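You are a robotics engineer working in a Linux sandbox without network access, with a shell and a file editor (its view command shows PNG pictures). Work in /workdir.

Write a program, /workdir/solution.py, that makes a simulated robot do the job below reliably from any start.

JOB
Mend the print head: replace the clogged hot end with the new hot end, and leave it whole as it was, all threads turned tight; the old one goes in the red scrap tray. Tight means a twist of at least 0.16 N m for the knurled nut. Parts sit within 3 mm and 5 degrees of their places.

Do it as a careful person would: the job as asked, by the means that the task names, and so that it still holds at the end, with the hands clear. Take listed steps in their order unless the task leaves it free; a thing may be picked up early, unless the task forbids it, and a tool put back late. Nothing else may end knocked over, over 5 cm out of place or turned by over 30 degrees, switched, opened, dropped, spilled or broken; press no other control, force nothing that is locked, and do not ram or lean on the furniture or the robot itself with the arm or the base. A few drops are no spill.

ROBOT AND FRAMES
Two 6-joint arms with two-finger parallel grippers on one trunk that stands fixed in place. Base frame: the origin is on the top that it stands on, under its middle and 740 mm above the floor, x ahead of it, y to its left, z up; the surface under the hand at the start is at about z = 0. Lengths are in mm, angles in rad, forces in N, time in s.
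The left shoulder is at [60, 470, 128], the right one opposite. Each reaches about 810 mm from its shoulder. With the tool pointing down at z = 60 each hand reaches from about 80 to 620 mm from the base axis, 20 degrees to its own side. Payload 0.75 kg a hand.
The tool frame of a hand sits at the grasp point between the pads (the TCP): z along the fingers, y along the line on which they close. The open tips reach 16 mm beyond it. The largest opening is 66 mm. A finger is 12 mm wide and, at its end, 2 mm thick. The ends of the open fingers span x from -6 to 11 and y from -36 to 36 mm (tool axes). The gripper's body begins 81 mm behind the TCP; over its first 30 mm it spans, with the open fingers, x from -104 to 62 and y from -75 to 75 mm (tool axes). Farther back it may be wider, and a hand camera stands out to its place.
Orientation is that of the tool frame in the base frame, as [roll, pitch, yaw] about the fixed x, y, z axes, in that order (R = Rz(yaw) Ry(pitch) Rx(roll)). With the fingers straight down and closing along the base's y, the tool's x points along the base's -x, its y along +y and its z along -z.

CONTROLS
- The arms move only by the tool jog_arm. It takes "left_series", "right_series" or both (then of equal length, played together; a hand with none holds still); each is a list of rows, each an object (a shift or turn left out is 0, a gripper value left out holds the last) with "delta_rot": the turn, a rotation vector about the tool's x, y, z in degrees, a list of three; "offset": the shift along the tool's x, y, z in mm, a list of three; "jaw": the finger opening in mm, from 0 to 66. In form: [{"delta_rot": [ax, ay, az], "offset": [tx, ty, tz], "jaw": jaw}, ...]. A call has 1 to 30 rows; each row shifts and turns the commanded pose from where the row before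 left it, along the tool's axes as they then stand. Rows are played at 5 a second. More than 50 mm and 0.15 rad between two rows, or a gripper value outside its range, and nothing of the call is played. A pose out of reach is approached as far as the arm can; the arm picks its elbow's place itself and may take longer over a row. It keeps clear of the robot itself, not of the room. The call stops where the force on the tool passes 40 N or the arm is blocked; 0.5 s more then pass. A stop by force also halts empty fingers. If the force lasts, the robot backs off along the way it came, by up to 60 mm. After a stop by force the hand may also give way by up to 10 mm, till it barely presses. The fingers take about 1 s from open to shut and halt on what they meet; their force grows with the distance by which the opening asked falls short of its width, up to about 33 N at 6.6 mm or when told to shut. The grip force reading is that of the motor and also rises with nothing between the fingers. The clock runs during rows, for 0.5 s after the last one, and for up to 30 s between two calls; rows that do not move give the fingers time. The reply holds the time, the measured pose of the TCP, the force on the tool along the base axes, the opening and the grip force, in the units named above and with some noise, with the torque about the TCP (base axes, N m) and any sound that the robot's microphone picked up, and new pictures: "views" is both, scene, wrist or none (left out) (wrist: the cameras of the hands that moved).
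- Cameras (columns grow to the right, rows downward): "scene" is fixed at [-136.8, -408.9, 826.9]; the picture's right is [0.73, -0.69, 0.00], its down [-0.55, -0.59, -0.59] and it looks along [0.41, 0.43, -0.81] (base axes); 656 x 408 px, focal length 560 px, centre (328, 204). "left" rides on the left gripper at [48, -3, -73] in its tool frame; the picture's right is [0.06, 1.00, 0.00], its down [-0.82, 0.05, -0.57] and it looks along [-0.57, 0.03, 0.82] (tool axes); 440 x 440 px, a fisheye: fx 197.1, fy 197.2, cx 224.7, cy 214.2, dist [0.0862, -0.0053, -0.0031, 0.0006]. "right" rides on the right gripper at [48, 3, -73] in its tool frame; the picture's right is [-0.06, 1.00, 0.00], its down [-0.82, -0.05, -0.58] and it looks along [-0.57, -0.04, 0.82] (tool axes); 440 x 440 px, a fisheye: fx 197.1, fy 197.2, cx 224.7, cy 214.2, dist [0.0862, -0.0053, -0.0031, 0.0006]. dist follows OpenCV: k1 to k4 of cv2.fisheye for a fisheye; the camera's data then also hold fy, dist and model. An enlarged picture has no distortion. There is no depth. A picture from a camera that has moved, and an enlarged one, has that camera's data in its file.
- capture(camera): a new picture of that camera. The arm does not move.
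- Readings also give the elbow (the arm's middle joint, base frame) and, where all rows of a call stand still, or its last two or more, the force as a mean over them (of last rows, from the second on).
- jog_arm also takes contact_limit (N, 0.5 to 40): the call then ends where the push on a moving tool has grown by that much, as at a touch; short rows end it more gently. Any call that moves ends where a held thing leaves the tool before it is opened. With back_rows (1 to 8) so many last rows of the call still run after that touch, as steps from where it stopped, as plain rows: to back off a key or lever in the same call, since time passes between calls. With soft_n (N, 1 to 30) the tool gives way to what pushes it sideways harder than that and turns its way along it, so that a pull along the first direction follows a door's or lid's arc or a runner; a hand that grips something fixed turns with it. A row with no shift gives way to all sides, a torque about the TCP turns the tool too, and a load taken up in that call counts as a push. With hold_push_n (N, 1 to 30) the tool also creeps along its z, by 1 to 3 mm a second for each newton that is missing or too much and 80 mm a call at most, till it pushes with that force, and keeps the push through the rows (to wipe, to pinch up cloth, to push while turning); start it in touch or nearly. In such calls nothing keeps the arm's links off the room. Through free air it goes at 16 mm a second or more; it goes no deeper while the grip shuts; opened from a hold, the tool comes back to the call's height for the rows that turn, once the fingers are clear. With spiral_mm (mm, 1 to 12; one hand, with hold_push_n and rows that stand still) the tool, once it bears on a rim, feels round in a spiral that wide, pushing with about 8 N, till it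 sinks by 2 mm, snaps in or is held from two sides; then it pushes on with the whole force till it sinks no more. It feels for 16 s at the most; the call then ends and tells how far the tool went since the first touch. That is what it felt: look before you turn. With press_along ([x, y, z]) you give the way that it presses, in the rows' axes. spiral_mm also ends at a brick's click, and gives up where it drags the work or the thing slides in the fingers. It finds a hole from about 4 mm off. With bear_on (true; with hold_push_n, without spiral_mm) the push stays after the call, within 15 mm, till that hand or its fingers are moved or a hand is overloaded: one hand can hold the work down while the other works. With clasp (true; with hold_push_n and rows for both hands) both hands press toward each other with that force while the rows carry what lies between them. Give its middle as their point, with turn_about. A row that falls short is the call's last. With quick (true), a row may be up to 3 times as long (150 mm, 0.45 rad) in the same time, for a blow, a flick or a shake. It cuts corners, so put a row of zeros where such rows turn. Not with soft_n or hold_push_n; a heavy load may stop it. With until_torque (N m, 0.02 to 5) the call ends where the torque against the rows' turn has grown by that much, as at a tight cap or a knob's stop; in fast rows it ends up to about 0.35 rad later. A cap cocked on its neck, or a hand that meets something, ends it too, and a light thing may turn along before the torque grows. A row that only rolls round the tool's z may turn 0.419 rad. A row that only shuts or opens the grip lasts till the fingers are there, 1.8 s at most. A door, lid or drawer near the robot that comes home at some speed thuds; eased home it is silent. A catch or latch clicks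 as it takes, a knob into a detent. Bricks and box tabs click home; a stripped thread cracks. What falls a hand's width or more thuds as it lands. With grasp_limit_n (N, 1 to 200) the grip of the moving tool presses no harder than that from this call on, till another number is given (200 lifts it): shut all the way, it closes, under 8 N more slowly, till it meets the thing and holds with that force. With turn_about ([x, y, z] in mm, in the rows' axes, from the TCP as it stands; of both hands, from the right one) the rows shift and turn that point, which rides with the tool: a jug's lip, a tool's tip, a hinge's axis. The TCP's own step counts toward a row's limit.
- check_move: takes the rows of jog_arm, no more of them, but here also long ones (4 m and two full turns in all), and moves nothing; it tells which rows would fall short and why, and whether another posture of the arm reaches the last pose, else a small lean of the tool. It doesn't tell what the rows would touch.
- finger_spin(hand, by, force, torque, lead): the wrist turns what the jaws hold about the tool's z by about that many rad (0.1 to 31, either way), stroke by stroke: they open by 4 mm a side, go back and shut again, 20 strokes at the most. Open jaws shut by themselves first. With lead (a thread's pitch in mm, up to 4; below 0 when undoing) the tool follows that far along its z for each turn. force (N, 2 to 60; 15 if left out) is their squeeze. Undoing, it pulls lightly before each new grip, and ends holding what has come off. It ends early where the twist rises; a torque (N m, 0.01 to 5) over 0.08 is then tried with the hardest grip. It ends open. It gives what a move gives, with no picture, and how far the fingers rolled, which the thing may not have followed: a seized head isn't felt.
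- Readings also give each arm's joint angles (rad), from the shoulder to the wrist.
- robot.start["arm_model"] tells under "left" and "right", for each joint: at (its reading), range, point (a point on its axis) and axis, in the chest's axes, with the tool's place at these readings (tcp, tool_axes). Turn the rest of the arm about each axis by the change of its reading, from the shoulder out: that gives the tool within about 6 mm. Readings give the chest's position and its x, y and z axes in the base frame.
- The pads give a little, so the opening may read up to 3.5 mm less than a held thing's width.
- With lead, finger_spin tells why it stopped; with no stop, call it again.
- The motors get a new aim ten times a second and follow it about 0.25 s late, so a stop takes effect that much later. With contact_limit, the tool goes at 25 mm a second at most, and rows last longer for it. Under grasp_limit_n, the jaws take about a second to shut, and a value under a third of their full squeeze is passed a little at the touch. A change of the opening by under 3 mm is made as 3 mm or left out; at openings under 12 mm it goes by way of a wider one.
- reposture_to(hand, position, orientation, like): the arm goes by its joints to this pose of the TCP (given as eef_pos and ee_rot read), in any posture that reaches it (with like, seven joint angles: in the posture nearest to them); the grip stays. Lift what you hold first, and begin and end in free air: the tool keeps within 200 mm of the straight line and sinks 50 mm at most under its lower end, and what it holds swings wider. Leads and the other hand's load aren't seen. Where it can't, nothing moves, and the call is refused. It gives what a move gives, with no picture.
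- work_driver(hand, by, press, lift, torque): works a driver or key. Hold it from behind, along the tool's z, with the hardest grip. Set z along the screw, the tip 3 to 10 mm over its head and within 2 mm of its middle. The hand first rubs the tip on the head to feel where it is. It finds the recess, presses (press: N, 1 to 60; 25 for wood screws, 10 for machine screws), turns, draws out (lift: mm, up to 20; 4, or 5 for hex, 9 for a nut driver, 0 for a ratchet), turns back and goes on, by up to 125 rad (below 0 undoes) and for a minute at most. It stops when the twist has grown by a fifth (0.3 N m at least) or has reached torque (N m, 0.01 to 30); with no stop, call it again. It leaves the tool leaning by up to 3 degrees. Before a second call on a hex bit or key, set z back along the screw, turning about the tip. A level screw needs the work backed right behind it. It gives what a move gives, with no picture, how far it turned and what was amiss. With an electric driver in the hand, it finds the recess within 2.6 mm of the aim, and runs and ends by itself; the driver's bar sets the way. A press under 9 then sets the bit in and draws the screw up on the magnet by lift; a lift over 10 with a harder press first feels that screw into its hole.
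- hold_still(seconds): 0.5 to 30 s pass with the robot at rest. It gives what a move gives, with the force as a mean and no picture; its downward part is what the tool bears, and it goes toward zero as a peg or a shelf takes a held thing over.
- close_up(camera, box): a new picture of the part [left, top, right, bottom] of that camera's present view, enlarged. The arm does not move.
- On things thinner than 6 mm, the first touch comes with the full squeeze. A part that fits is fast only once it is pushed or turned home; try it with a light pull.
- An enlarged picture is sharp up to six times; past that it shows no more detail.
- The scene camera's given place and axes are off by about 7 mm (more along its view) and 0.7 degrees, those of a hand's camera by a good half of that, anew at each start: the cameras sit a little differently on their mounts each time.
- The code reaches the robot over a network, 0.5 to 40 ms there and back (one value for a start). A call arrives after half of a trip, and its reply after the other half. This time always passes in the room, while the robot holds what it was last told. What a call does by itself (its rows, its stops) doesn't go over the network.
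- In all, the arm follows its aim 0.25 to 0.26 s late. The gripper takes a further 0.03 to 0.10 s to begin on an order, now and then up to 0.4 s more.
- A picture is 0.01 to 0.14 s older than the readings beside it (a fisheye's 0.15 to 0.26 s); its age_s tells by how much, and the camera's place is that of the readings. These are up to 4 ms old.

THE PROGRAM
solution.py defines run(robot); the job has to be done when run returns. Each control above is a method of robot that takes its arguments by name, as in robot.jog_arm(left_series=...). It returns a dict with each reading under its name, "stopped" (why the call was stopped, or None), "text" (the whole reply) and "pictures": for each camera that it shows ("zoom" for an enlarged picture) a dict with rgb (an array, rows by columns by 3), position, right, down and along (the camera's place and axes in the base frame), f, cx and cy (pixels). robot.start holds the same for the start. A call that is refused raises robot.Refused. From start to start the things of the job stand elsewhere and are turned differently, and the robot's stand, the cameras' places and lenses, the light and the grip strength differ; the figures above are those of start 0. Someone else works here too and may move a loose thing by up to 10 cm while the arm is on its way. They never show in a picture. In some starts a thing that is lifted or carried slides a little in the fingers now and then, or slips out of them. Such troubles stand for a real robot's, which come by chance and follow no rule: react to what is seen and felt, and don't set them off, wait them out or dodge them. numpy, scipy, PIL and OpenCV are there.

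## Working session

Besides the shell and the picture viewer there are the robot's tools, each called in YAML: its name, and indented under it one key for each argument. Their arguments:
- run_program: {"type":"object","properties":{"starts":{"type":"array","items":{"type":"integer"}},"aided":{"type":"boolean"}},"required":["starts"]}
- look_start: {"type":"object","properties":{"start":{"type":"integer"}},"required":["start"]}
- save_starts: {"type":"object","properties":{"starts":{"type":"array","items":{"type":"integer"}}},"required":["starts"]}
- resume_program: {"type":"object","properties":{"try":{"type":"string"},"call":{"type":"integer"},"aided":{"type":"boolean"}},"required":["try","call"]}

Start 0 reads:
time: 0.0
left_eef_pos: [285.5, 43.5, 270.5]
left_ee_rot: [3.122, -0.011, 3.135]
left_force: [0.2, -1.5, 0.4]
left_wrist_torque: [0.04, -0.01, -0.01]
left_gripper_width: 66.0
left_grip_force: 0.1
left_joint angles: [1.084, 0.576, 0.0, 0.572, 0.0, 2.016, 1.077]
left_elbow: [160.0, 282.0, 346.8]
right_eef_pos: [329.3, -257.7, 272.8]
right_ee_rot: [-3.131, -0.016, -3.136]
right_force: [0.0, -0.2, -0.1]
right_wrist_torque: [0.02, -0.03, 0.01]
right_gripper_width: 66.0
right_grip_force: 0.0
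right_joint angles: [0.667, -0.033, 0.0, 1.461, 0.002, 1.733, 0.661]
right_elbow: [99.1, -439.0, 430.2]
chest position: [-0.1, -0.1, 128.3]
chest axes: [[1.0, 0.0004, 0.0], [-0.0004, 1.0, 0.0], [0.0, 0.0, 1.0]]
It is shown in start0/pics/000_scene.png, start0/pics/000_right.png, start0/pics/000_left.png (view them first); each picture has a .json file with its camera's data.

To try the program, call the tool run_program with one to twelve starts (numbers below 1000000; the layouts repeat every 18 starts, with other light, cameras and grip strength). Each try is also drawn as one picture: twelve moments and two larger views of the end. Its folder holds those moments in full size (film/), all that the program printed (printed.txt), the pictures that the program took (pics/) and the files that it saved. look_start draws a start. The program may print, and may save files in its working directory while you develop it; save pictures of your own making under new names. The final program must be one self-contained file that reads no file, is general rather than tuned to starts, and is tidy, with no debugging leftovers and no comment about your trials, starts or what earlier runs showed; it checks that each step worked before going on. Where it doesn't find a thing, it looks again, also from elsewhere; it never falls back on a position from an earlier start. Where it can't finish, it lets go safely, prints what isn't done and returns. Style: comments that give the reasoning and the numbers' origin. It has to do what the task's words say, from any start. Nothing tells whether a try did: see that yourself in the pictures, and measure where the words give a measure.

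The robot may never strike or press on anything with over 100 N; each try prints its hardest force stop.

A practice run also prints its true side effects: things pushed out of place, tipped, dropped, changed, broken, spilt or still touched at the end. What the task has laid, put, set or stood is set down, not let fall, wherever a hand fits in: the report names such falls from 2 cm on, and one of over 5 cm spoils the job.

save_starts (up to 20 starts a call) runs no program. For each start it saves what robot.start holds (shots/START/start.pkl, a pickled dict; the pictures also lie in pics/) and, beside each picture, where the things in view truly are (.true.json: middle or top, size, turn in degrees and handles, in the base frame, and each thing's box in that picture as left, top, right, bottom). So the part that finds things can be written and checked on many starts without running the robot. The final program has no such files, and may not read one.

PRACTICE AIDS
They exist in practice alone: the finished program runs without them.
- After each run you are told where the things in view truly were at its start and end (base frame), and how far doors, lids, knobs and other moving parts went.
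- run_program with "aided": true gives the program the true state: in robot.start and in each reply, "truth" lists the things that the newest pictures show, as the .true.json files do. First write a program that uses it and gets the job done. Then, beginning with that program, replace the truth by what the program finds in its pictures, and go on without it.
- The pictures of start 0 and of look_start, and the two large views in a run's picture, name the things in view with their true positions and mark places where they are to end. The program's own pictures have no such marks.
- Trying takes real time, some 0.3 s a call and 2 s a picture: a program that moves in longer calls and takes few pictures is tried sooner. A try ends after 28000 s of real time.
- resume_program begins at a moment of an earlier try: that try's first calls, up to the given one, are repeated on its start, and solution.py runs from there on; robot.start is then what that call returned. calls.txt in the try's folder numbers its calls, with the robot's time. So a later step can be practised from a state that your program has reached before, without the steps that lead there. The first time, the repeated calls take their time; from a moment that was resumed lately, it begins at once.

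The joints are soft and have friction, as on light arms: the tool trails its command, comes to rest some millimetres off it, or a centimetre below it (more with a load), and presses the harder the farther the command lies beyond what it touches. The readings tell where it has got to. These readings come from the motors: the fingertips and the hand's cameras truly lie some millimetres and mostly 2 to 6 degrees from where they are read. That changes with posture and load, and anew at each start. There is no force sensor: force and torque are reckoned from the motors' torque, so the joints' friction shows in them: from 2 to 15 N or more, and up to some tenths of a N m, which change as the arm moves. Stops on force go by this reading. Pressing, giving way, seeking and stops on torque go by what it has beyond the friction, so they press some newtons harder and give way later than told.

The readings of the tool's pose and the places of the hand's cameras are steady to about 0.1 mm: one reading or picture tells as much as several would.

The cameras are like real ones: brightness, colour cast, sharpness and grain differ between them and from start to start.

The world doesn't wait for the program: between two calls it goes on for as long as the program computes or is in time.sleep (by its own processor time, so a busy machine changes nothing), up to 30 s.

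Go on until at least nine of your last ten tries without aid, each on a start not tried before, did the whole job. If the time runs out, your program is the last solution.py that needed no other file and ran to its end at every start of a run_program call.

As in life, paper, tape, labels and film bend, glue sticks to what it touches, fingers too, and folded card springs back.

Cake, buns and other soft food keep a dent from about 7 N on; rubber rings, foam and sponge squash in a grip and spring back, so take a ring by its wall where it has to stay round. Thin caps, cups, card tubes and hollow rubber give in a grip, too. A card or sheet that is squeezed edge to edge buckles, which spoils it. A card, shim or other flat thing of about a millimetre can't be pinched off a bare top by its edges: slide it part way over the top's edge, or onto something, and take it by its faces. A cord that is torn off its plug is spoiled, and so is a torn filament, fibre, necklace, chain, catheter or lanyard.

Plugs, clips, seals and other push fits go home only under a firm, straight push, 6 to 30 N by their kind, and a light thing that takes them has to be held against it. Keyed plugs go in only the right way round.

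```bash
cd /workdir; ls -laR . | head -50; cat start0/pics/*.json
```

```text
.:
total 16
drwxr-xr-x  4 agent agent 4096 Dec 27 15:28 .
drwxr-xr-x 22 root  root  4096 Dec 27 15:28 ..
drwxr-xr-x  2 agent agent 4096 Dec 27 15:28 pics
drwxr-xr-x  3 agent agent 4096 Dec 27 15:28 start0

./pics:
total 8
drwxr-xr-x 2 agent agent 4096 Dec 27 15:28 .
drwxr-xr-x 4 agent agent 4096 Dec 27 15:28 ..

./start0:
total 12
drwxr-xr-x 3 agent agent 4096 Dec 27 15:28 .
drwxr-xr-x 4 agent agent 4096 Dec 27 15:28 ..
drwxr-xr-x 2 agent agent 4096 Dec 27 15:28 pics

./start0/pics:
total 952
drwxr-xr-x 2 agent agent   4096 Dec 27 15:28 .
drwxr-xr-x 3 agent agent   4096 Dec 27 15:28 ..
-rw-r--r-- 1 agent agent    270 Jan  1  1970 000_left.json
-rw-r--r-- 1 agent agent 313973 Jan  1  1970 000_left.png
-rw-r--r-- 1 agent agent    273 Jan  1  1970 000_right.json
-rw-r--r-- 1 agent agent 227755 Jan  1  1970 000_right.png
-rw-r--r-- 1 agent agent    197 Jan  1  1970 000_scene.json
-rw-r--r-- 1 agent agent 406049 Jan  1  1970 000_scene.png
{"position": [238.1, 38.9, 342.8], "right": [-0.0534, 0.9983, 0.021], "down": [0.8228, 0.0321, 0.5674], "along": [0.5658, 0.0475, -0.8232], "f": 197.1, "cx": 224.7, "cy": 214.2, "fy": 197.2, "dist": [0.0862, -0.0053, -0.0031, 0.0006], "model": "fisheye", "age_s": 0.219}{"position": [283.2, -253.7, 347.1], "right": [0.0538, 0.9985, -0.011], "down": [0.8255, -0.0382, 0.563], "along": [0.5617, -0.0394, -0.8264], "f": 197.1, "cx": 224.7, "cy": 214.2, "fy": 197.2, "dist": [0.0862, -0.0053, -0.0031, 0.0006], "model": "fisheye", "age_s": 0.204}{"position": [-136.8, -408.9, 826.9], "right": [0.7278, -0.6858, 0.0], "down": [-0.5532, -0.5871, -0.5911], "along": [0.4053, 0.4302, -0.8066], "f": 560.5, "cx": 328.0, "cy": 204.0, "age_s": 0.045}
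```

View /workdir/start0/pics/000_scene.png

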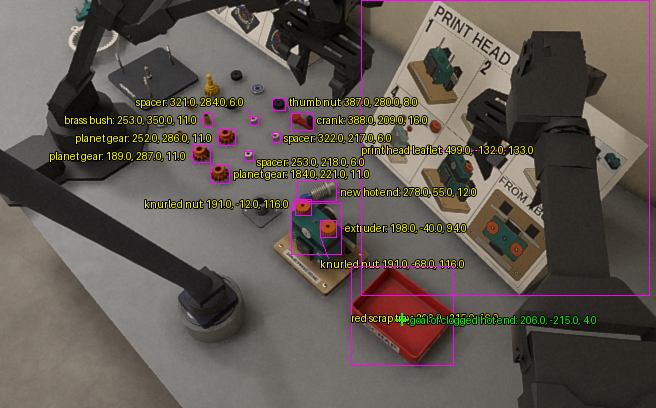

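View /workdir/start0/pics/000_right.png

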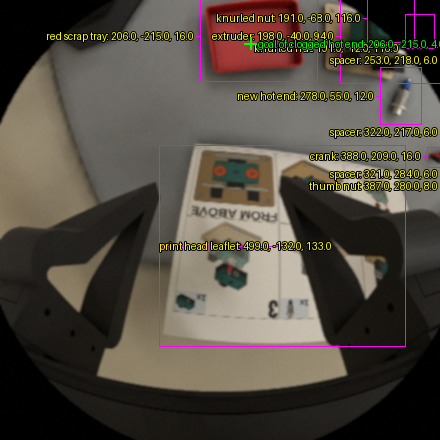

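View /workdir/start0/pics/000_left.png

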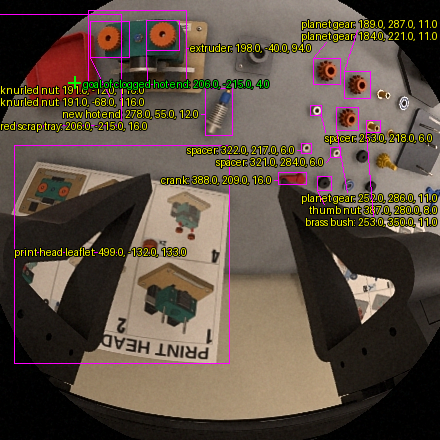

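save_starts:
  starts: [0,1,2,3,4,5,6,7,8,9,10,11,12,13,14,15,16,17]

```text
shots/0: start.pkl, pics/000_scene.true.json, pics/000_right.true.json, pics/000_left.true.json
shots/1: start.pkl, pics/000_scene.true.json, pics/000_right.true.json, pics/000_left.true.json
shots/2: start.pkl, pics/000_scene.true.json, pics/000_right.true.json, pics/000_left.true.json
shots/3: start.pkl, pics/000_scene.true.json, pics/000_right.true.json, pics/000_left.true.json
shots/4: start.pkl, pics/000_scene.true.json, pics/000_right.true.json, pics/000_left.true.json
shots/5: start.pkl, pics/000_scene.true.json, pics/000_right.true.json, pics/000_left.true.json
shots/6: start.pkl, pics/000_scene.true.json, pics/000_right.true.json, pics/000_left.true.json
shots/7: start.pkl, pics/000_scene.true.json, pics/000_right.true.json, pics/000_left.true.json
shots/8: start.pkl, pics/000_scene.true.json, pics/000_right.true.json, pics/000_left.true.json
shots/9: start.pkl, pics/000_scene.true.json, pics/000_right.true.json, pics/000_left.true.json
shots/10: start.pkl, pics/000_scene.true.json, pics/000_right.true.json, pics/000_left.true.json
shots/11: start.pkl, pics/000_scene.true.json, pics/000_right.true.json, pics/000_left.true.json
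shots/12: start.pkl, pics/000_scene.true.json, pics/000_right.true.json, pics/000_left.true.json
shots/13: start.pkl, pics/000_scene.true.json, pics/000_right.true.json, pics/000_left.true.json
shots/14: start.pkl, pics/000_scene.true.json, pics/000_right.true.json, pics/000_left.true.json
shots/15: start.pkl, pics/000_scene.true.json, pics/000_right.true.json, pics/000_left.true.json
shots/16: start.pkl, pics/000_scene.true.json, pics/000_right.true.json, pics/000_left.true.json
shots/17: start.pkl, pics/000_scene.true.json, pics/000_right.true.json, pics/000_left.true.json
```

```bash
cd /workdir; nproc; free -g; python3 -c "import cv2, scipy, numpy, PIL; print(cv2.__version__, scipy.__version__, numpy.__version__, PIL.__version__)"; pip list 2>/dev/null; python3 --version
```

```text
2
               total        used        free      shared  buff/cache   available
Mem:               3           0           3           0           0           3
Swap:              0           0           0
4.12.0 1.16.1 2.3.5 12.3.0
Python 3.13.15
```

```bash
cd /workdir; ls -R shots/0; for f in shots/0/pics/*.true.json; do echo $f; cat $f; echo; done; python3 -c "
import pickle
d=pickle.load(open('shots/0/start.pkl','rb'))
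for k,v in d.items():
    if k=='pictures':
        for c,p in v.items(): print(c,{a:(b if a!='rgb' else b.shape) for a,b in p.items()})
    else: print(k, v)
"
```

```text
shots/0:
pics
start.pkl

shots/0/pics:
000_left.json
000_left.png
000_left.true.json
000_right.json
000_right.png
000_right.true.json
000_scene.json
000_scene.png
000_scene.true.json
shots/0/pics/000_left.true.json
{"time_s": 0.0, "things": [{"name": "new hot end", "centre": [278.0, 55.0, 12.0], "size": [28.0, 28.0, 76.0], "yaw": 71.0, "tilt": 84, "foot_top_z": [-6.0, 30.0], "box": [205, 88, 232, 135]}, {"name": "extruder", "centre": [198.0, -40.0, 94.0], "size": [78.0, 56.0, 36.0], "yaw": -90.0, "tilt": 0, "foot_top_z": [76.0, 112.0], "box": [88, 10, 186, 84]}, {"name": "knurled nut", "centre": [191.0, -12.0, 116.0], "size": [25.0, 25.0, 15.0], "yaw": -90.0, "tilt": 0, "foot_top_z": [109.0, 124.0], "box": [146, 20, 179, 50]}, {"name": "knurled nut", "centre": [191.0, -68.0, 116.0], "size": [25.0, 25.0, 15.0], "yaw": -90.0, "tilt": 0, "foot_top_z": [109.0, 124.0], "box": [90, 21, 129, 57]}, {"name": "scrap", "top": [206.0, -215.0, 4.0], "size": [124.0, 94.0], "yaw": -87.0}, {"name": "print head leaflet", "centre": [499.0, -132.0, 133.0], "size": [420.0, 193.0, 265.0], "yaw": -99.0, "tilt": 0, "foot_top_z": [0.0, 265.0], "box": [14, 145, 229, 363]}, {"name": "red scrap tray", "centre": [206.0, -215.0, 16.0], "size": [130.0, 100.0, 32.0], "yaw": -87.0, "tilt": 0, "foot_top_z": [0.0, 32.0], "box": [-1, 14, 121, 125]}, {"name": "spacer", "centre": [322.0, 217.0, 6.0], "size": [15.0, 15.0, 12.0], "yaw": -101.0, "tilt": 0, "foot_top_z": [0.0, 12.0], "box": [301, 143, 311, 153]}, {"name": "spacer", "centre": [253.0, 218.0, 6.0], "size": [15.0, 15.0, 12.0], "yaw": -99.0, "tilt": 0, "foot_top_z": [0.0, 12.0],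 "box": [310, 105, 321, 115]}, {"name": "crank", "centre": [388.0, 209.0, 16.0], "size": [53.0, 20.0, 32.0], "yaw": -82.0, "tilt": 0, "foot_top_z": [0.0, 32.0], "box": [278, 172, 306, 184]}, {"name": "planet gear", "centre": [184.0, 221.0, 11.0], "size": [34.0, 34.0, 21.0], "yaw": -72.0, "tilt": 0, "foot_top_z": [0.0, 21.0], "box": [313, 58, 340, 84]}, {"name": "planet gear", "centre": [252.0, 286.0, 11.0], "size": [34.0, 34.0, 21.0], "yaw": -77.0, "tilt": 0, "foot_top_z": [0.0, 21.0], "box": [336, 107, 358, 130]}, {"name": "spacer", "centre": [321.0, 284.0, 6.0], "size": [15.0, 15.0, 12.0], "yaw": -92.0, "tilt": 0, "foot_top_z": [0.0, 12.0], "box": [330, 147, 340, 157]}, {"name": "thumb nut", "centre": [387.0, 280.0, 8.0], "size": [26.0, 26.0, 15.0], "yaw": -90.0, "tilt": 0, "foot_top_z": [0.0, 15.0], "box": [317, 176, 331, 190]}, {"name": "planet gear", "centre": [189.0, 287.0, 11.0], "size": [34.0, 34.0, 21.0], "yaw": -115.0, "tilt": 0, "foot_top_z": [0.0, 21.0], "box": [344, 71, 370, 98]}, {"name": "brass bush", "centre": [253.0, 350.0, 11.0], "size": [18.0, 18.0, 22.0], "yaw": -109.0, "tilt": 0, "foot_top_z": [0.0, 22.0], "box": [366, 120, 380, 132]}]}
shots/0/pics/000_right.true.json
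{"time_s": 0.0, "things": [{"name": "new hot end", "centre": [278.0, 55.0, 12.0], "size": [28.0, 28.0, 76.0], "yaw": 71.0, "tilt": 84, "foot_top_z": [-6.0, 30.0], "box": [380, 67, 421, 124]}, {"name": "extruder", "centre": [198.0, -40.0, 94.0], "size": [78.0, 56.0, 36.0], "yaw": -90.0, "tilt": 0, "foot_top_z": [76.0, 112.0], "box": [340, -14, 448, 83]}, {"name": "knurled nut", "centre": [191.0, -12.0, 116.0], "size": [25.0, 25.0, 15.0], "yaw": -90.0, "tilt": 0, "foot_top_z": [109.0, 124.0], "box": [405, 14, 434, 48]}, {"name": "knurled nut", "centre": [191.0, -68.0, 116.0], "size": [25.0, 25.0, 15.0], "yaw": -90.0, "tilt": 0, "foot_top_z": [109.0, 124.0], "box": [367, -3, 414, 42]}, {"name": "scrap", "top": [206.0, -215.0, 4.0], "size": [124.0, 94.0], "yaw": -87.0}, {"name": "print head leaflet", "centre": [499.0, -132.0, 133.0], "size": [420.0, 193.0, 265.0], "yaw": -99.0, "tilt": 0, "foot_top_z": [0.0, 265.0], "box": [159, 145, 405, 346]}, {"name": "red scrap tray", "centre": [206.0, -215.0, 16.0], "size": [130.0, 100.0, 32.0], "yaw": -87.0, "tilt": 0, "foot_top_z": [0.0, 32.0], "box": [200, -6, 317, 81]}, {"name": "spacer", "centre": [322.0, 217.0, 6.0], "size": [15.0, 15.0, 12.0], "yaw": -101.0, "tilt": 0, "foot_top_z": [0.0, 12.0], "box": [442, 123, 453, 134]}, {"name": "spacer", "centre": [253.0, 218.0, 6.0], "size": [15.0, 15.0, 12.0], "yaw": -99.0, "tilt": 0, "foot_top_z": [0.0, 12.0], "box": [449, 94, 454, 102]}, {"name": "crank", "centre": [388.0, 209.0, 16.0], "size": [53.0, 20.0, 32.0], "yaw": -82.0, "tilt": 0, "foot_top_z": [0.0, 32.0], "box": [427, 147, 448, 167]}, {"name": "planet gear", "centre": [184.0, 221.0, 11.0], "size": [34.0, 34.0, 21.0], "yaw": -72.0, "tilt": 0, "foot_top_z": [0.0, 21.0]}, {"name": "planet gear", "centre": [252.0, 286.0, 11.0], "size":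 [34.0, 34.0, 21.0], "yaw": -77.0, "tilt": 0, "foot_top_z": [0.0, 21.0]}, {"name": "spacer", "centre": [321.0, 284.0, 6.0], "size": [15.0, 15.0, 12.0], "yaw": -92.0, "tilt": 0, "foot_top_z": [0.0, 12.0], "box": [459, 129, 462, 135]}, {"name": "thumb nut", "centre": [387.0, 280.0, 8.0], "size": [26.0, 26.0, 15.0], "yaw": -90.0, "tilt": 0, "foot_top_z": [0.0, 15.0], "box": [449, 151, 462, 166]}, {"name": "planet gear", "centre": [189.0, 287.0, 11.0], "size": [34.0, 34.0, 21.0], "yaw": -115.0, "tilt": 0, "foot_top_z": [0.0, 21.0]}, {"name": "brass bush", "centre": [253.0, 350.0, 11.0], "size": [18.0, 18.0, 22.0], "yaw": -109.0, "tilt": 0, "foot_top_z": [0.0, 22.0]}]}
shots/0/pics/000_scene.true.json
{"time_s": 0.0, "things": [{"name": "new hot end", "centre": [278.0, 55.0, 12.0], "size": [28.0, 28.0, 76.0], "yaw": 71.0, "tilt": 84, "foot_top_z": [-6.0, 30.0], "box": [297, 181, 336, 201]}, {"name": "extruder", "centre": [198.0, -40.0, 94.0], "size": [78.0, 56.0, 36.0], "yaw": -90.0, "tilt": 0, "foot_top_z": [76.0, 112.0], "box": [291, 203, 341, 254]}, {"name": "knurled nut", "centre": [191.0, -12.0, 116.0], "size": [25.0, 25.0, 15.0], "yaw": -90.0, "tilt": 0, "foot_top_z": [109.0, 124.0], "box": [295, 199, 311, 215]}, {"name": "knurled nut", "centre": [191.0, -68.0, 116.0], "size": [25.0, 25.0, 15.0], "yaw": -90.0, "tilt": 0, "foot_top_z": [109.0, 124.0], "box": [320, 220, 336, 237]}, {"name": "scrap", "top": [206.0, -215.0, 4.0], "size": [124.0, 94.0], "yaw": -87.0}, {"name": "print head leaflet", "centre": [499.0, -132.0, 133.0], "size": [420.0, 193.0, 265.0], "yaw": -99.0, "tilt": 0, "foot_top_z": [0.0, 265.0], "box": [361, 0, 649, 295]}, {"name": "red scrap tray", "centre": [206.0, -215.0, 16.0], "size": [130.0, 100.0, 32.0], "yaw": -87.0, "tilt": 0, "foot_top_z": [0.0,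 32.0], "box": [351, 266, 453, 365]}, {"name": "spacer", "centre": [322.0, 217.0, 6.0], "size": [15.0, 15.0, 12.0], "yaw": -101.0, "tilt": 0, "foot_top_z": [0.0, 12.0], "box": [272, 132, 280, 142]}, {"name": "spacer", "centre": [253.0, 218.0, 6.0], "size": [15.0, 15.0, 12.0], "yaw": -99.0, "tilt": 0, "foot_top_z": [0.0, 12.0], "box": [244, 151, 253, 160]}, {"name": "crank", "centre": [388.0, 209.0, 16.0], "size": [53.0, 20.0, 32.0], "yaw": -82.0, "tilt": 0, "foot_top_z": [0.0, 32.0], "box": [291, 113, 313, 130]}, {"name": "planet gear", "centre": [184.0, 221.0, 11.0], "size": [34.0, 34.0, 21.0], "yaw": -72.0, "tilt": 0, "foot_top_z": [0.0, 21.0], "box": [210, 165, 229, 183]}, {"name": "planet gear", "centre": [252.0, 286.0, 11.0], "size": [34.0, 34.0, 21.0], "yaw": -77.0, "tilt": 0, "foot_top_z": [0.0, 21.0], "box": [218, 129, 235, 145]}, {"name": "spacer", "centre": [321.0, 284.0, 6.0], "size": [15.0, 15.0, 12.0], "yaw": -92.0, "tilt": 0, "foot_top_z": [0.0, 12.0], "box": [250, 116, 258, 125]}, {"name": "thumb nut", "centre": [387.0, 280.0, 8.0], "size": [26.0, 26.0, 15.0], "yaw": -90.0, "tilt": 0, "foot_top_z": [0.0, 15.0], "box": [272, 98, 285, 110]}, {"name": "planet gear", "centre": [189.0, 287.0, 11.0], "size": [34.0, 34.0, 21.0], "yaw": -115.0, "tilt": 0, "foot_top_z": [0.0, 21.0], "box": [192, 145, 210, 162]}, {"name": "brass bush", "centre": [253.0, 350.0, 11.0], "size": [18.0, 18.0, 22.0], "yaw": -109.0, "tilt": 0, "foot_top_z": [0.0, 22.0], "box": [203, 113, 212, 126]}]}
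stopped None
text time: 0.0
left_eef_pos: [285.5, 43.5, 270.5]
left_ee_rot: [3.122, -0.011, 3.135]
left_force: [0.2, -1.5, 0.4]
left_wrist_torque: [0.04, -0.01, -0.01]
left_gripper_width: 66.0
left_grip_force: 0.1
left_joint angles: [1.084, 0.576, 0.0, 0.572, 0.0, 2.016, 1.077]
left_elbow: [160.0, 282.0, 346.8]
right_eef_pos: [329.3, -257.7, 272.8]
right_ee_rot: [-3.131, -0.016, -3.136]
right_force: [0.0, -0.2, -0.1]
right_wrist_torque: [0.02, -0.03, 0.01]
right_gripper_width: 66.0
right_grip_force: 0.0
right_joint angles: [0.667, -0.033, 0.0, 1.461, 0.002, 1.733, 0.661]
right_elbow: [99.1, -439.0, 430.2]
chest position: [-0.1, -0.1, 128.3]
chest axes: [[1.0, 0.0004, 0.0], [-0.0004, 1.0, 0.0], [0.0, 0.0, 1.0]]
time 0.0
left_eef_pos [285.5, 43.5, 270.5]
left_ee_rot [3.122, -0.011, 3.135]
left_force [0.2, -1.5, 0.4]
left_wrist_torque [0.04, -0.01, -0.01]
left_gripper_width 66.0
left_grip_force 0.1
left_joint angles [1.084, 0.576, 0.0, 0.572, 0.0, 2.016, 1.077]
left_elbow [160.0, 282.0, 346.8]
right_eef_pos [329.3, -257.7, 272.8]
right_ee_rot [-3.131, -0.016, -3.136]
right_force [0.0, -0.2, -0.1]
right_wrist_torque [0.02, -0.03, 0.01]
right_gripper_width 66.0
right_grip_force 0.0
right_joint angles [0.667, -0.033, 0.0, 1.461, 0.002, 1.733, 0.661]
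right_elbow [99.1, -439.0, 430.2]
chest position [-0.1, -0.1, 128.3]
chest axes [[1.0, 0.0004, 0.0], [-0.0004, 1.0, 0.0], [0.0, 0.0, 1.0]]
scene {'position': array([-136.8, -408.9,  826.9]), 'right': array([ 0.7278, -0.6858,  0.    ]), 'down': array([-0.5532, -0.5871, -0.5911]), 'along': array([ 0.4053,  0.4302, -0.8066]), 'f': 560.5, 'cx': 328.0, 'cy': 204.0, 'age_s': 0.045, 'rgb': (408, 656, 3)}
right {'position': array([ 283.2, -253.7,  347.1]), 'right': array([ 0.0538,  0.9985, -0.011 ]), 'down': array([ 0.8255, -0.0382,  0.563 ]), 'along': array([ 0.5617, -0.0394, -0.8264]), 'f': 197.1, 'cx': 224.7, 'cy': 214.2, 'fy': 197.2, 'dist': array([ 0.0862, -0.0053, -0.0031,  0.0006]), 'model': 'fisheye', 'age_s': 0.204, 'rgb': (440, 440, 3)}
left {'position': array([238.1,  38.9, 342.8]), 'right': array([-0.0534,  0.9983,  0.021 ]), 'down': array([0.8228, 0.0321, 0.5674]), 'along': array([ 0.5658,  0.0475, -0.8232]), 'f': 197.1, 'cx': 224.7, 'cy': 214.2, 'fy': 197.2, 'dist': array([ 0.0862, -0.0053, -0.0031,  0.0006]), 'model': 'fisheye', 'age_s': 0.219, 'rgb': (440, 440, 3)}
arm_model {'left': {'at': [1.08437, 0.57578, 0.0, 0.57282, 0.00087, 2.01586, 1.07634], 'range': [[-3.05433, 3.05433], [-1.81514, 1.22173], [0.0, 0.0], [0.03491, 3.10669], [-3.05433, 3.05433], [-1.8326, 2.19911], [-3.05433, 3.05433]], 'point': [[60.0, 470.0, -48.0], [60.0, 470.0, 0.0], [60.0, 470.0, 0.0], [159.7, 281.4, 219.2], [245.0, 120.2, 301.2], [287.6, 39.5, 342.2], [286.4, 41.6, 237.5]], 'axis': [[0.0, 0.0, -1.0], [0.884, 0.4675, 0.0], [0.0, 0.0, 0.0], [0.884, 0.4675, 0.0], [-0.4264, 0.8064, -0.4099], [0.8842, 0.4672, -0.0008], [0.0113, -0.0198, 0.9997]], 'slides': [False, False, False, False, False, False, False], 'tcp': [285.4, 43.5, 142.5], 'tool_axes': [[-0.9999, 0.0076, 0.0107], [0.0078, 0.9998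, 0.0197], [-0.0105, 0.0198, -0.9997]]}, 'right': {'at': [0.66706, -0.03281, 0.0, 1.46084, 0.00157, 1.73311, 0.66218], 'range': [[-3.05433, 3.05433], [-1.81514, 1.22173], [0.0, 0.0], [0.03491, 3.10669], [-3.05433, 3.05433], [-1.8326, 2.19911], [-3.05433, 3.05433]], 'point': [[60.0, -470.0, -48.0], [60.0, -470.0, 0.0], [60.0, -470.0, 0.0], [99.0, -439.3, 301.8], [254.6, -316.8, 330.3], [332.3, -255.6, 344.5], [330.6, -256.7, 239.8]], 'axis': [[0.0, 0.0, 1.0], [-0.6186, 0.7857, 0.0], [0.0, 0.0, 0.0], [-0.6186, 0.7857, 0.0], [0.7777, 0.6123, 0.1423], [-0.6188, 0.7856, 0.0015], [-0.0163, -0.0109, -0.9998]], 'slides': [False, False, False, False, False, False, False], 'tcp': [329.2, -257.7, 144.8], 'tool_axes': [[-0.9999, -0.0042, 0.0156], [-0.0043, 0.9999, -0.0108], [-0.0155, -0.0109, -0.9998]]}}
```

```bash
cd /workdir; mkdir -p v; cat > mont.py <<'E'
import pickle, numpy as np, cv2, json
ims=[]
for s in range(18):
    d=pickle.load(open(f'shots/{s}/start.pkl','rb'))
    im=d['pictures']['scene']['rgb'].copy()
    cv2.putText(im,str(s),(5,25),0,1,(255,255,0),2)
    ims.append(im)
    things={}
    for c in ['scene','left','right']:
        for t in json.load(open(f'shots/{s}/pics/000_{c}.true.json'))['things']:
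            things[(t['name'],tuple(t.get('centre',t.get('top'))))]=t
    print(s, 'L',d['left_eef_pos'],'R',d['right_eef_pos'], 'cam', d['pictures']['scene']['position'])
    for (n,c),t in things.items():
        if n in('new hot end','extruder','knurled nut','red scrap tray','print head leaflet','clogged hot end'): print('   ',n,c,t['size'],t['yaw'],t.get('tilt'))
    print('    others', sorted(set(n for n,c in things)))
for k in range(3):
    g=np.vstack([np.hstack(ims[6*k+2*i:6*k+2*i+2]) for i in range(3)])
    cv2.imwrite(f'v/scenes{k}.png',g[...,::-1])
E
python3 mont.py
```

```text
0 L [285.5, 43.5, 270.5] R [329.3, -257.7, 272.8] cam [-136.8 -408.9  826.9]
    new hot end (278.0, 55.0, 12.0) [28.0, 28.0, 76.0] 71.0 84
    extruder (198.0, -40.0, 94.0) [78.0, 56.0, 36.0] -90.0 0
    knurled nut (191.0, -12.0, 116.0) [25.0, 25.0, 15.0] -90.0 0
    knurled nut (191.0, -68.0, 116.0) [25.0, 25.0, 15.0] -90.0 0
    print head leaflet (499.0, -132.0, 133.0) [420.0, 193.0, 265.0] -99.0 0
    red scrap tray (206.0, -215.0, 16.0) [130.0, 100.0, 32.0] -87.0 0
    others ['brass bush', 'crank', 'extruder', 'knurled nut', 'new hot end', 'planet gear', 'print head leaflet', 'red scrap tray', 'scrap', 'spacer', 'thumb nut']
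1 L [278.4, 78.4, 271.2] R [304.2, -179.5, 272.0] cam [158.7 907.2 766.4]
    new hot end (260.0, 49.0, 12.0) [28.0, 28.0, 76.0] 128.0 84
    extruder (248.0, -40.0, 94.0) [78.0, 56.0, 36.0] -90.0 0
    knurled nut (241.0, -12.0, 116.0) [25.0, 25.0, 15.0] -90.0 0
    knurled nut (241.0, -68.0, 116.0) [25.0, 25.0, 15.0] -90.0 0
    red scrap tray (256.0, -215.0, 16.0) [130.0, 100.0, 32.0] -87.0 0
    print head leaflet (566.0, -91.0, 133.0) [420.0, 193.0, 265.0] -103.0 0
    others ['brass bush', 'crank', 'extruder', 'knurled nut', 'new hot end', 'planet gear', 'print head leaflet', 'red scrap tray', 'scrap', 'spacer', 'thumb nut']
2 L [276.8, 83.8, 271.1] R [279.5, -217.6, 302.7] cam [-381.7 -459.1  655.8]
    new hot end (117.0, 96.0, 12.0) [28.0, 28.0, 76.0] -8.0 84
    extruder (248.0, -40.0, 94.0) [78.0, 56.0, 36.0] -90.0 0
    knurled nut (241.0, -12.0, 116.0) [25.0, 25.0, 15.0] -90.0 0
    knurled nut (241.0, -68.0, 116.0) [25.0, 25.0, 15.0] -90.0 0
    red scrap tray (256.0, -215.0, 16.0) [130.0, 100.0, 32.0] -87.0 0
    print head leaflet (501.0, -161.0, 133.0) [420.0, 193.0, 265.0] -102.0 0
    others ['brass bush', 'crank', 'extruder', 'knurled nut', 'new hot end', 'planet gear', 'print head leaflet', 'red scrap tray', 'scrap', 'spacer', 'thumb nut']
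3 L [281.5, 64.1, 270.6] R [289.9, -203.7, 310.7] cam [-286.3  705.1  897.8]
    new hot end (286.0, 130.0, 12.0) [28.0, 28.0, 76.0] 145.0 84
    extruder (248.0, -40.0, 94.0) [78.0, 56.0, 36.0] -90.0 0
    knurled nut (241.0, -12.0, 116.0) [25.0, 25.0, 15.0] -90.0 0
    knurled nut (241.0, -68.0, 116.0) [25.0, 25.0, 15.0] -90.0 0
    print head leaflet (460.0, -51.0, 133.0) [420.0, 193.0, 265.0] -92.0 0
    red scrap tray (256.0, -215.0, 16.0) [130.0, 100.0, 32.0] -87.0 0
    others ['brass bush', 'crank', 'extruder', 'knurled nut', 'new hot end', 'planet gear', 'print head leaflet', 'red scrap tray', 'scrap', 'spacer', 'thumb nut']
4 L [300.3, 471.7, 309.9] R [281.7, -309.7, 315.6] cam [-299.2  467.4  919.6]
    new hot end (128.0, -142.0, 12.0) [28.0, 28.0, 76.0] -143.0 84
    extruder (248.0, -90.0, 94.0) [78.0, 56.0, 36.0] -90.0 0
    knurled nut (241.0, -62.0, 116.0) [25.0, 25.0, 15.0] -90.0 0
    knurled nut (241.0, -118.0, 116.0) [25.0, 25.0, 15.0] -90.0 0
    red scrap tray (269.0, -208.0, 16.0) [130.0, 100.0, 32.0] -176.0 0
    print head leaflet (501.0, -111.0, 133.0) [420.0, 193.0, 265.0] -76.0 0
    others ['brass bush', 'extruder', 'gearbox base', 'knurled nut', 'large bearing', 'new hot end', 'print head leaflet', 'red scrap tray', 'ring gear', 'scrap', 'sun gear', 'thumb nut']
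5 L [300.0, 471.1, 323.7] R [293.0, -299.8, 335.3] cam [ -99.8 -394.2  935.8]
    new hot end (299.0, 89.0, 12.0) [28.0, 28.0, 76.0] -92.0 84
    extruder (198.0, -90.0, 94.0) [78.0, 56.0, 36.0] -90.0 0
    knurled nut (191.0, -62.0, 116.0) [25.0, 25.0, 15.0] -90.0 0
    knurled nut (191.0, -118.0, 116.0) [25.0, 25.0, 15.0] -90.0 0
    red scrap tray (206.0, -265.0, 16.0) [130.0, 100.0, 32.0] -87.0 0
    print head leaflet (487.0, -152.0, 133.0) [420.0, 193.0, 265.0] -92.0 0
    others ['brass bush', 'extruder', 'gearbox base', 'gearbox leaflet', 'knurled nut', 'large bearing', 'new hot end', 'print head leaflet', 'red scrap tray', 'scrap', 'sun gear', 'thumb nut']
6 L [395.8, 469.3, 266.5] R [325.4, -423.2, 273.8] cam [-119.9  807.9 1187.1]
    new hot end (142.0, -53.0, 12.0) [28.0, 28.0, 76.0] -134.0 84
    extruder (248.0, -90.0, 94.0) [78.0, 56.0, 36.0] -90.0 0
    knurled nut (241.0, -62.0, 116.0) [25.0, 25.0, 15.0] -90.0 0
    knurled nut (241.0, -118.0, 116.0) [25.0, 25.0, 15.0] -90.0 0
    red scrap tray (256.0, -265.0, 16.0) [130.0, 100.0, 32.0] -87.0 0
    others ['brass bush', 'extruder', 'gearbox base', 'gearbox leaflet', 'knurled nut', 'large bearing', 'new hot end', 'red scrap tray', 'scrap', 'sun gear', 'thumb nut', 'top bridge']
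7 L [396.1, 468.7, 265.3] R [370.9, -361.4, 272.6] cam [-285.   435.9  896.7]
    new hot end (137.0, 69.0, 12.0) [28.0, 28.0, 76.0] 72.0 84
    extruder (248.0, -90.0, 94.0) [78.0, 56.0, 36.0] -90.0 0
    knurled nut (241.0, -62.0, 116.0) [25.0, 25.0, 15.0] -90.0 0
    knurled nut (241.0, -118.0, 116.0) [25.0, 25.0, 15.0] -90.0 0
    red scrap tray (256.0, -265.0, 16.0) [130.0, 100.0, 32.0] -87.0 0
    others ['brass bush', 'extruder', 'gearbox base', 'gearbox leaflet', 'knurled nut', 'large bearing', 'new hot end', 'red scrap tray', 'scrap', 'sun gear', 'thumb nut', 'top bridge']
8 L [396.0, 469.0, 267.0] R [325.9, -262.9, 272.7] cam [-439.9  754.  1132.9]
    new hot end (95.0, 92.0, 12.0) [28.0, 28.0, 76.0] -8.0 84
    extruder (198.0, -40.0, 94.0) [78.0, 56.0, 36.0] -90.0 0
    knurled nut (191.0, -12.0, 116.0) [25.0, 25.0, 15.0] -90.0 0
    knurled nut (191.0, -68.0, 116.0) [25.0, 25.0, 15.0] -90.0 0
    print head leaflet (399.0, -151.0, 133.0) [420.0, 193.0, 265.0] -89.0 0
    red scrap tray (206.0, -215.0, 16.0) [130.0, 100.0, 32.0] -87.0 0
    others ['brass bush', 'extruder', 'gearbox base', 'gearbox leaflet', 'knurled nut', 'large bearing', 'new hot end', 'print head leaflet', 'red scrap tray', 'scrap', 'sun gear', 'thumb nut']
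9 L [396.0, 469.9, 287.9] R [301.3, -362.2, 295.3] cam [-230.   545.1  886.1]
    new hot end (258.0, 20.0, 12.0) [28.0, 28.0, 76.0] 115.0 84
    extruder (198.0, -140.0, 94.0) [78.0, 56.0, 36.0] -90.0 0
    knurled nut (191.0, -112.0, 116.0) [25.0, 25.0, 15.0] -90.0 0
    knurled nut (191.0, -168.0, 116.0) [25.0, 25.0, 15.0] -90.0 0
    print head leaflet (399.0, -216.0, 133.0) [420.0, 193.0, 265.0] -90.0 0
    red scrap tray (206.0, -315.0, 16.0) [130.0, 100.0, 32.0] -87.0 0
    others ['brass bush', 'extruder', 'gearbox base', 'gearbox leaflet', 'knurled nut', 'large bearing', 'new hot end', 'print head leaflet', 'red scrap tray', 'ring gear', 'scrap', 'sun gear', 'thumb nut', 'top bridge']
10 L [287.3, 31.1, 270.2] R [351.4, -300.6, 272.5] cam [-369.3  280.   692.6]
    new hot end (105.0, 9.0, 12.0) [28.0, 28.0, 76.0] -168.0 84
    extruder (198.0, -40.0, 94.0) [78.0, 56.0, 36.0] -90.0 0
    knurled nut (191.0, -12.0, 116.0) [25.0, 25.0, 15.0] -90.0 0
    knurled nut (191.0, -68.0, 116.0) [25.0, 25.0, 15.0] -90.0 0
    print head leaflet (446.0, -131.0, 133.0) [420.0, 193.0, 265.0] -71.0 0
    red scrap tray (206.0, -215.0, 16.0) [130.0, 100.0, 32.0] -87.0 0
    others ['crank', 'extruder', 'knurled nut', 'new hot end', 'planet gear', 'print head leaflet', 'red scrap tray', 'scrap', 'spacer', 'thumb nut']
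11 L [285.6, 41.1, 270.1] R [372.5, -352.6, 273.3] cam [-187.9 -473.7  877.7]
    new hot end (123.0, -15.0, 12.0) [28.0, 28.0, 76.0] 82.0 84
    extruder (248.0, -40.0, 94.0) [78.0, 56.0, 36.0] -90.0 0
    knurled nut (241.0, -12.0, 116.0) [25.0, 25.0, 15.0] -90.0 0
    knurled nut (241.0, -68.0, 116.0) [25.0, 25.0, 15.0] -90.0 0
    print head leaflet (470.0, -83.0, 133.0) [420.0, 193.0, 265.0] -98.0 0
    red scrap tray (256.0, -215.0, 16.0) [130.0, 100.0, 32.0] -87.0 0
    others ['brass bush', 'crank', 'extruder', 'knurled nut', 'new hot end', 'planet gear', 'print head leaflet', 'red scrap tray', 'scrap', 'spacer', 'thumb nut']
12 L [396.1, 471.8, 267.5] R [318.1, -271.7, 273.3] cam [-324.7  642.6  647.9]
    new hot end (377.0, -56.0, 12.0) [28.0, 28.0, 76.0] -122.0 84
    extruder (248.0, -90.0, 94.0) [78.0, 56.0, 36.0] -90.0 0
    knurled nut (241.0, -62.0, 116.0) [25.0, 25.0, 15.0] -90.0 0
    knurled nut (241.0, -118.0, 116.0) [25.0, 25.0, 15.0] -90.0 0
    red scrap tray (256.0, -265.0, 16.0) [130.0, 100.0, 32.0] -87.0 0
    print head leaflet (535.0, -129.0, 133.0) [420.0, 193.0, 265.0] -92.0 0
    others ['brass bush', 'extruder', 'gearbox base', 'gearbox leaflet', 'knurled nut', 'large bearing', 'new hot end', 'print head leaflet', 'red scrap tray', 'scrap', 'sun gear', 'thumb nut']
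13 L [396.4, 469.5, 290.7] R [299.3, -188.2, 296.8] cam [-472.7  849.1  987. ]
    new hot end (269.0, 71.0, 12.0) [28.0, 28.0, 76.0] -38.0 84
    extruder (198.0, -40.0, 94.0) [78.0, 56.0, 36.0] -90.0 0
    knurled nut (191.0, -12.0, 116.0) [25.0, 25.0, 15.0] -90.0 0
    knurled nut (191.0, -68.0, 116.0) [25.0, 25.0, 15.0] -90.0 0
    print head leaflet (459.0, -122.0, 133.0) [420.0, 193.0, 265.0] -79.0 0
    red scrap tray (206.0, -215.0, 16.0) [130.0, 100.0, 32.0] -87.0 0
    others ['brass bush', 'extruder', 'gearbox base', 'gearbox leaflet', 'knurled nut', 'large bearing', 'new hot end', 'print head leaflet', 'red scrap tray', 'scrap', 'sun gear', 'thumb nut']
14 L [285.2, 47.3, 270.7] R [293.1, -198.0, 272.5] cam [-317.3  461.6  603.1]
    new hot end (263.0, 144.0, 12.0) [28.0, 28.0, 76.0] -126.0 84
    extruder (198.0, -40.0, 94.0) [78.0, 56.0, 36.0] -90.0 0
    knurled nut (191.0, -12.0, 116.0) [25.0, 25.0, 15.0] -90.0 0
    knurled nut (191.0, -68.0, 116.0) [25.0, 25.0, 15.0] -90.0 0
    print head leaflet (416.0, -71.0, 133.0) [420.0, 193.0, 265.0] -90.0 0
    red scrap tray (214.0, -161.0, 16.0) [130.0, 100.0, 32.0] 3.0 0
    others ['brass bush', 'crank', 'extruder', 'knurled nut', 'new hot end', 'planet gear', 'print head leaflet', 'red scrap tray', 'scrap', 'spacer', 'thumb nut']
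15 L [279.1, 74.5, 270.7] R [277.5, -220.1, 323.9] cam [-299.1  344.2  680.4]
    new hot end (260.0, 76.0, 12.0) [28.0, 28.0, 76.0] -35.0 84
    extruder (198.0, -40.0, 94.0) [78.0, 56.0, 36.0] -90.0 0
    knurled nut (191.0, -12.0, 116.0) [25.0, 25.0, 15.0] -90.0 0
    knurled nut (191.0, -68.0, 116.0) [25.0, 25.0, 15.0] -90.0 0
    print head leaflet (415.0, -136.0, 133.0) [420.0, 193.0, 265.0] -89.0 0
    red scrap tray (206.0, -215.0, 16.0) [130.0, 100.0, 32.0] -87.0 0
    others ['brass bush', 'crank', 'extruder', 'knurled nut', 'new hot end', 'planet gear', 'print head leaflet', 'red scrap tray', 'scrap', 'spacer', 'thumb nut']
16 L [396.2, 470.5, 294.9] R [314.3, -380.0, 300.3] cam [-148.8  453.6  960.5]
    new hot end (320.0, -92.0, 17.0) [28.0, 28.0, 76.0] -89.0 68
    extruder (248.0, -90.0, 94.0) [78.0, 56.0, 36.0] -90.0 0
    knurled nut (241.0, -62.0, 116.0) [25.0, 25.0, 15.0] -90.0 0
    knurled nut (241.0, -118.0, 116.0) [25.0, 25.0, 15.0] -90.0 0
    red scrap tray (256.0, -265.0, 16.0) [130.0, 100.0, 32.0] -87.0 0
    print head leaflet (469.0, -189.0, 133.0) [420.0, 193.0, 265.0] -93.0 0
    others ['brass bush', 'extruder', 'gearbox base', 'gearbox leaflet', 'knurled nut', 'large bearing', 'new hot end', 'print head leaflet', 'red scrap tray', 'scrap', 'sun gear', 'thumb nut']
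17 L [284.8, 50.1, 270.6] R [291.1, -200.7, 272.2] cam [-365.6  505.6 1012.5]
    new hot end (130.0, -18.0, 12.0) [28.0, 28.0, 76.0] -41.0 84
    extruder (248.0, -40.0, 94.0) [78.0, 56.0, 36.0] -90.0 0
    knurled nut (241.0, -12.0, 116.0) [25.0, 25.0, 15.0] -90.0 0
    knurled nut (241.0, -68.0, 116.0) [25.0, 25.0, 15.0] -90.0 0
    print head leaflet (436.0, -155.0, 133.0) [420.0, 193.0, 265.0] -86.0 0
    red scrap tray (256.0, -215.0, 16.0) [130.0, 100.0, 32.0] -87.0 0
    others ['brass bush', 'crank', 'extruder', 'knurled nut', 'new hot end', 'planet gear', 'print head leaflet', 'red scrap tray', 'scrap', 'spacer', 'thumb nut']
```

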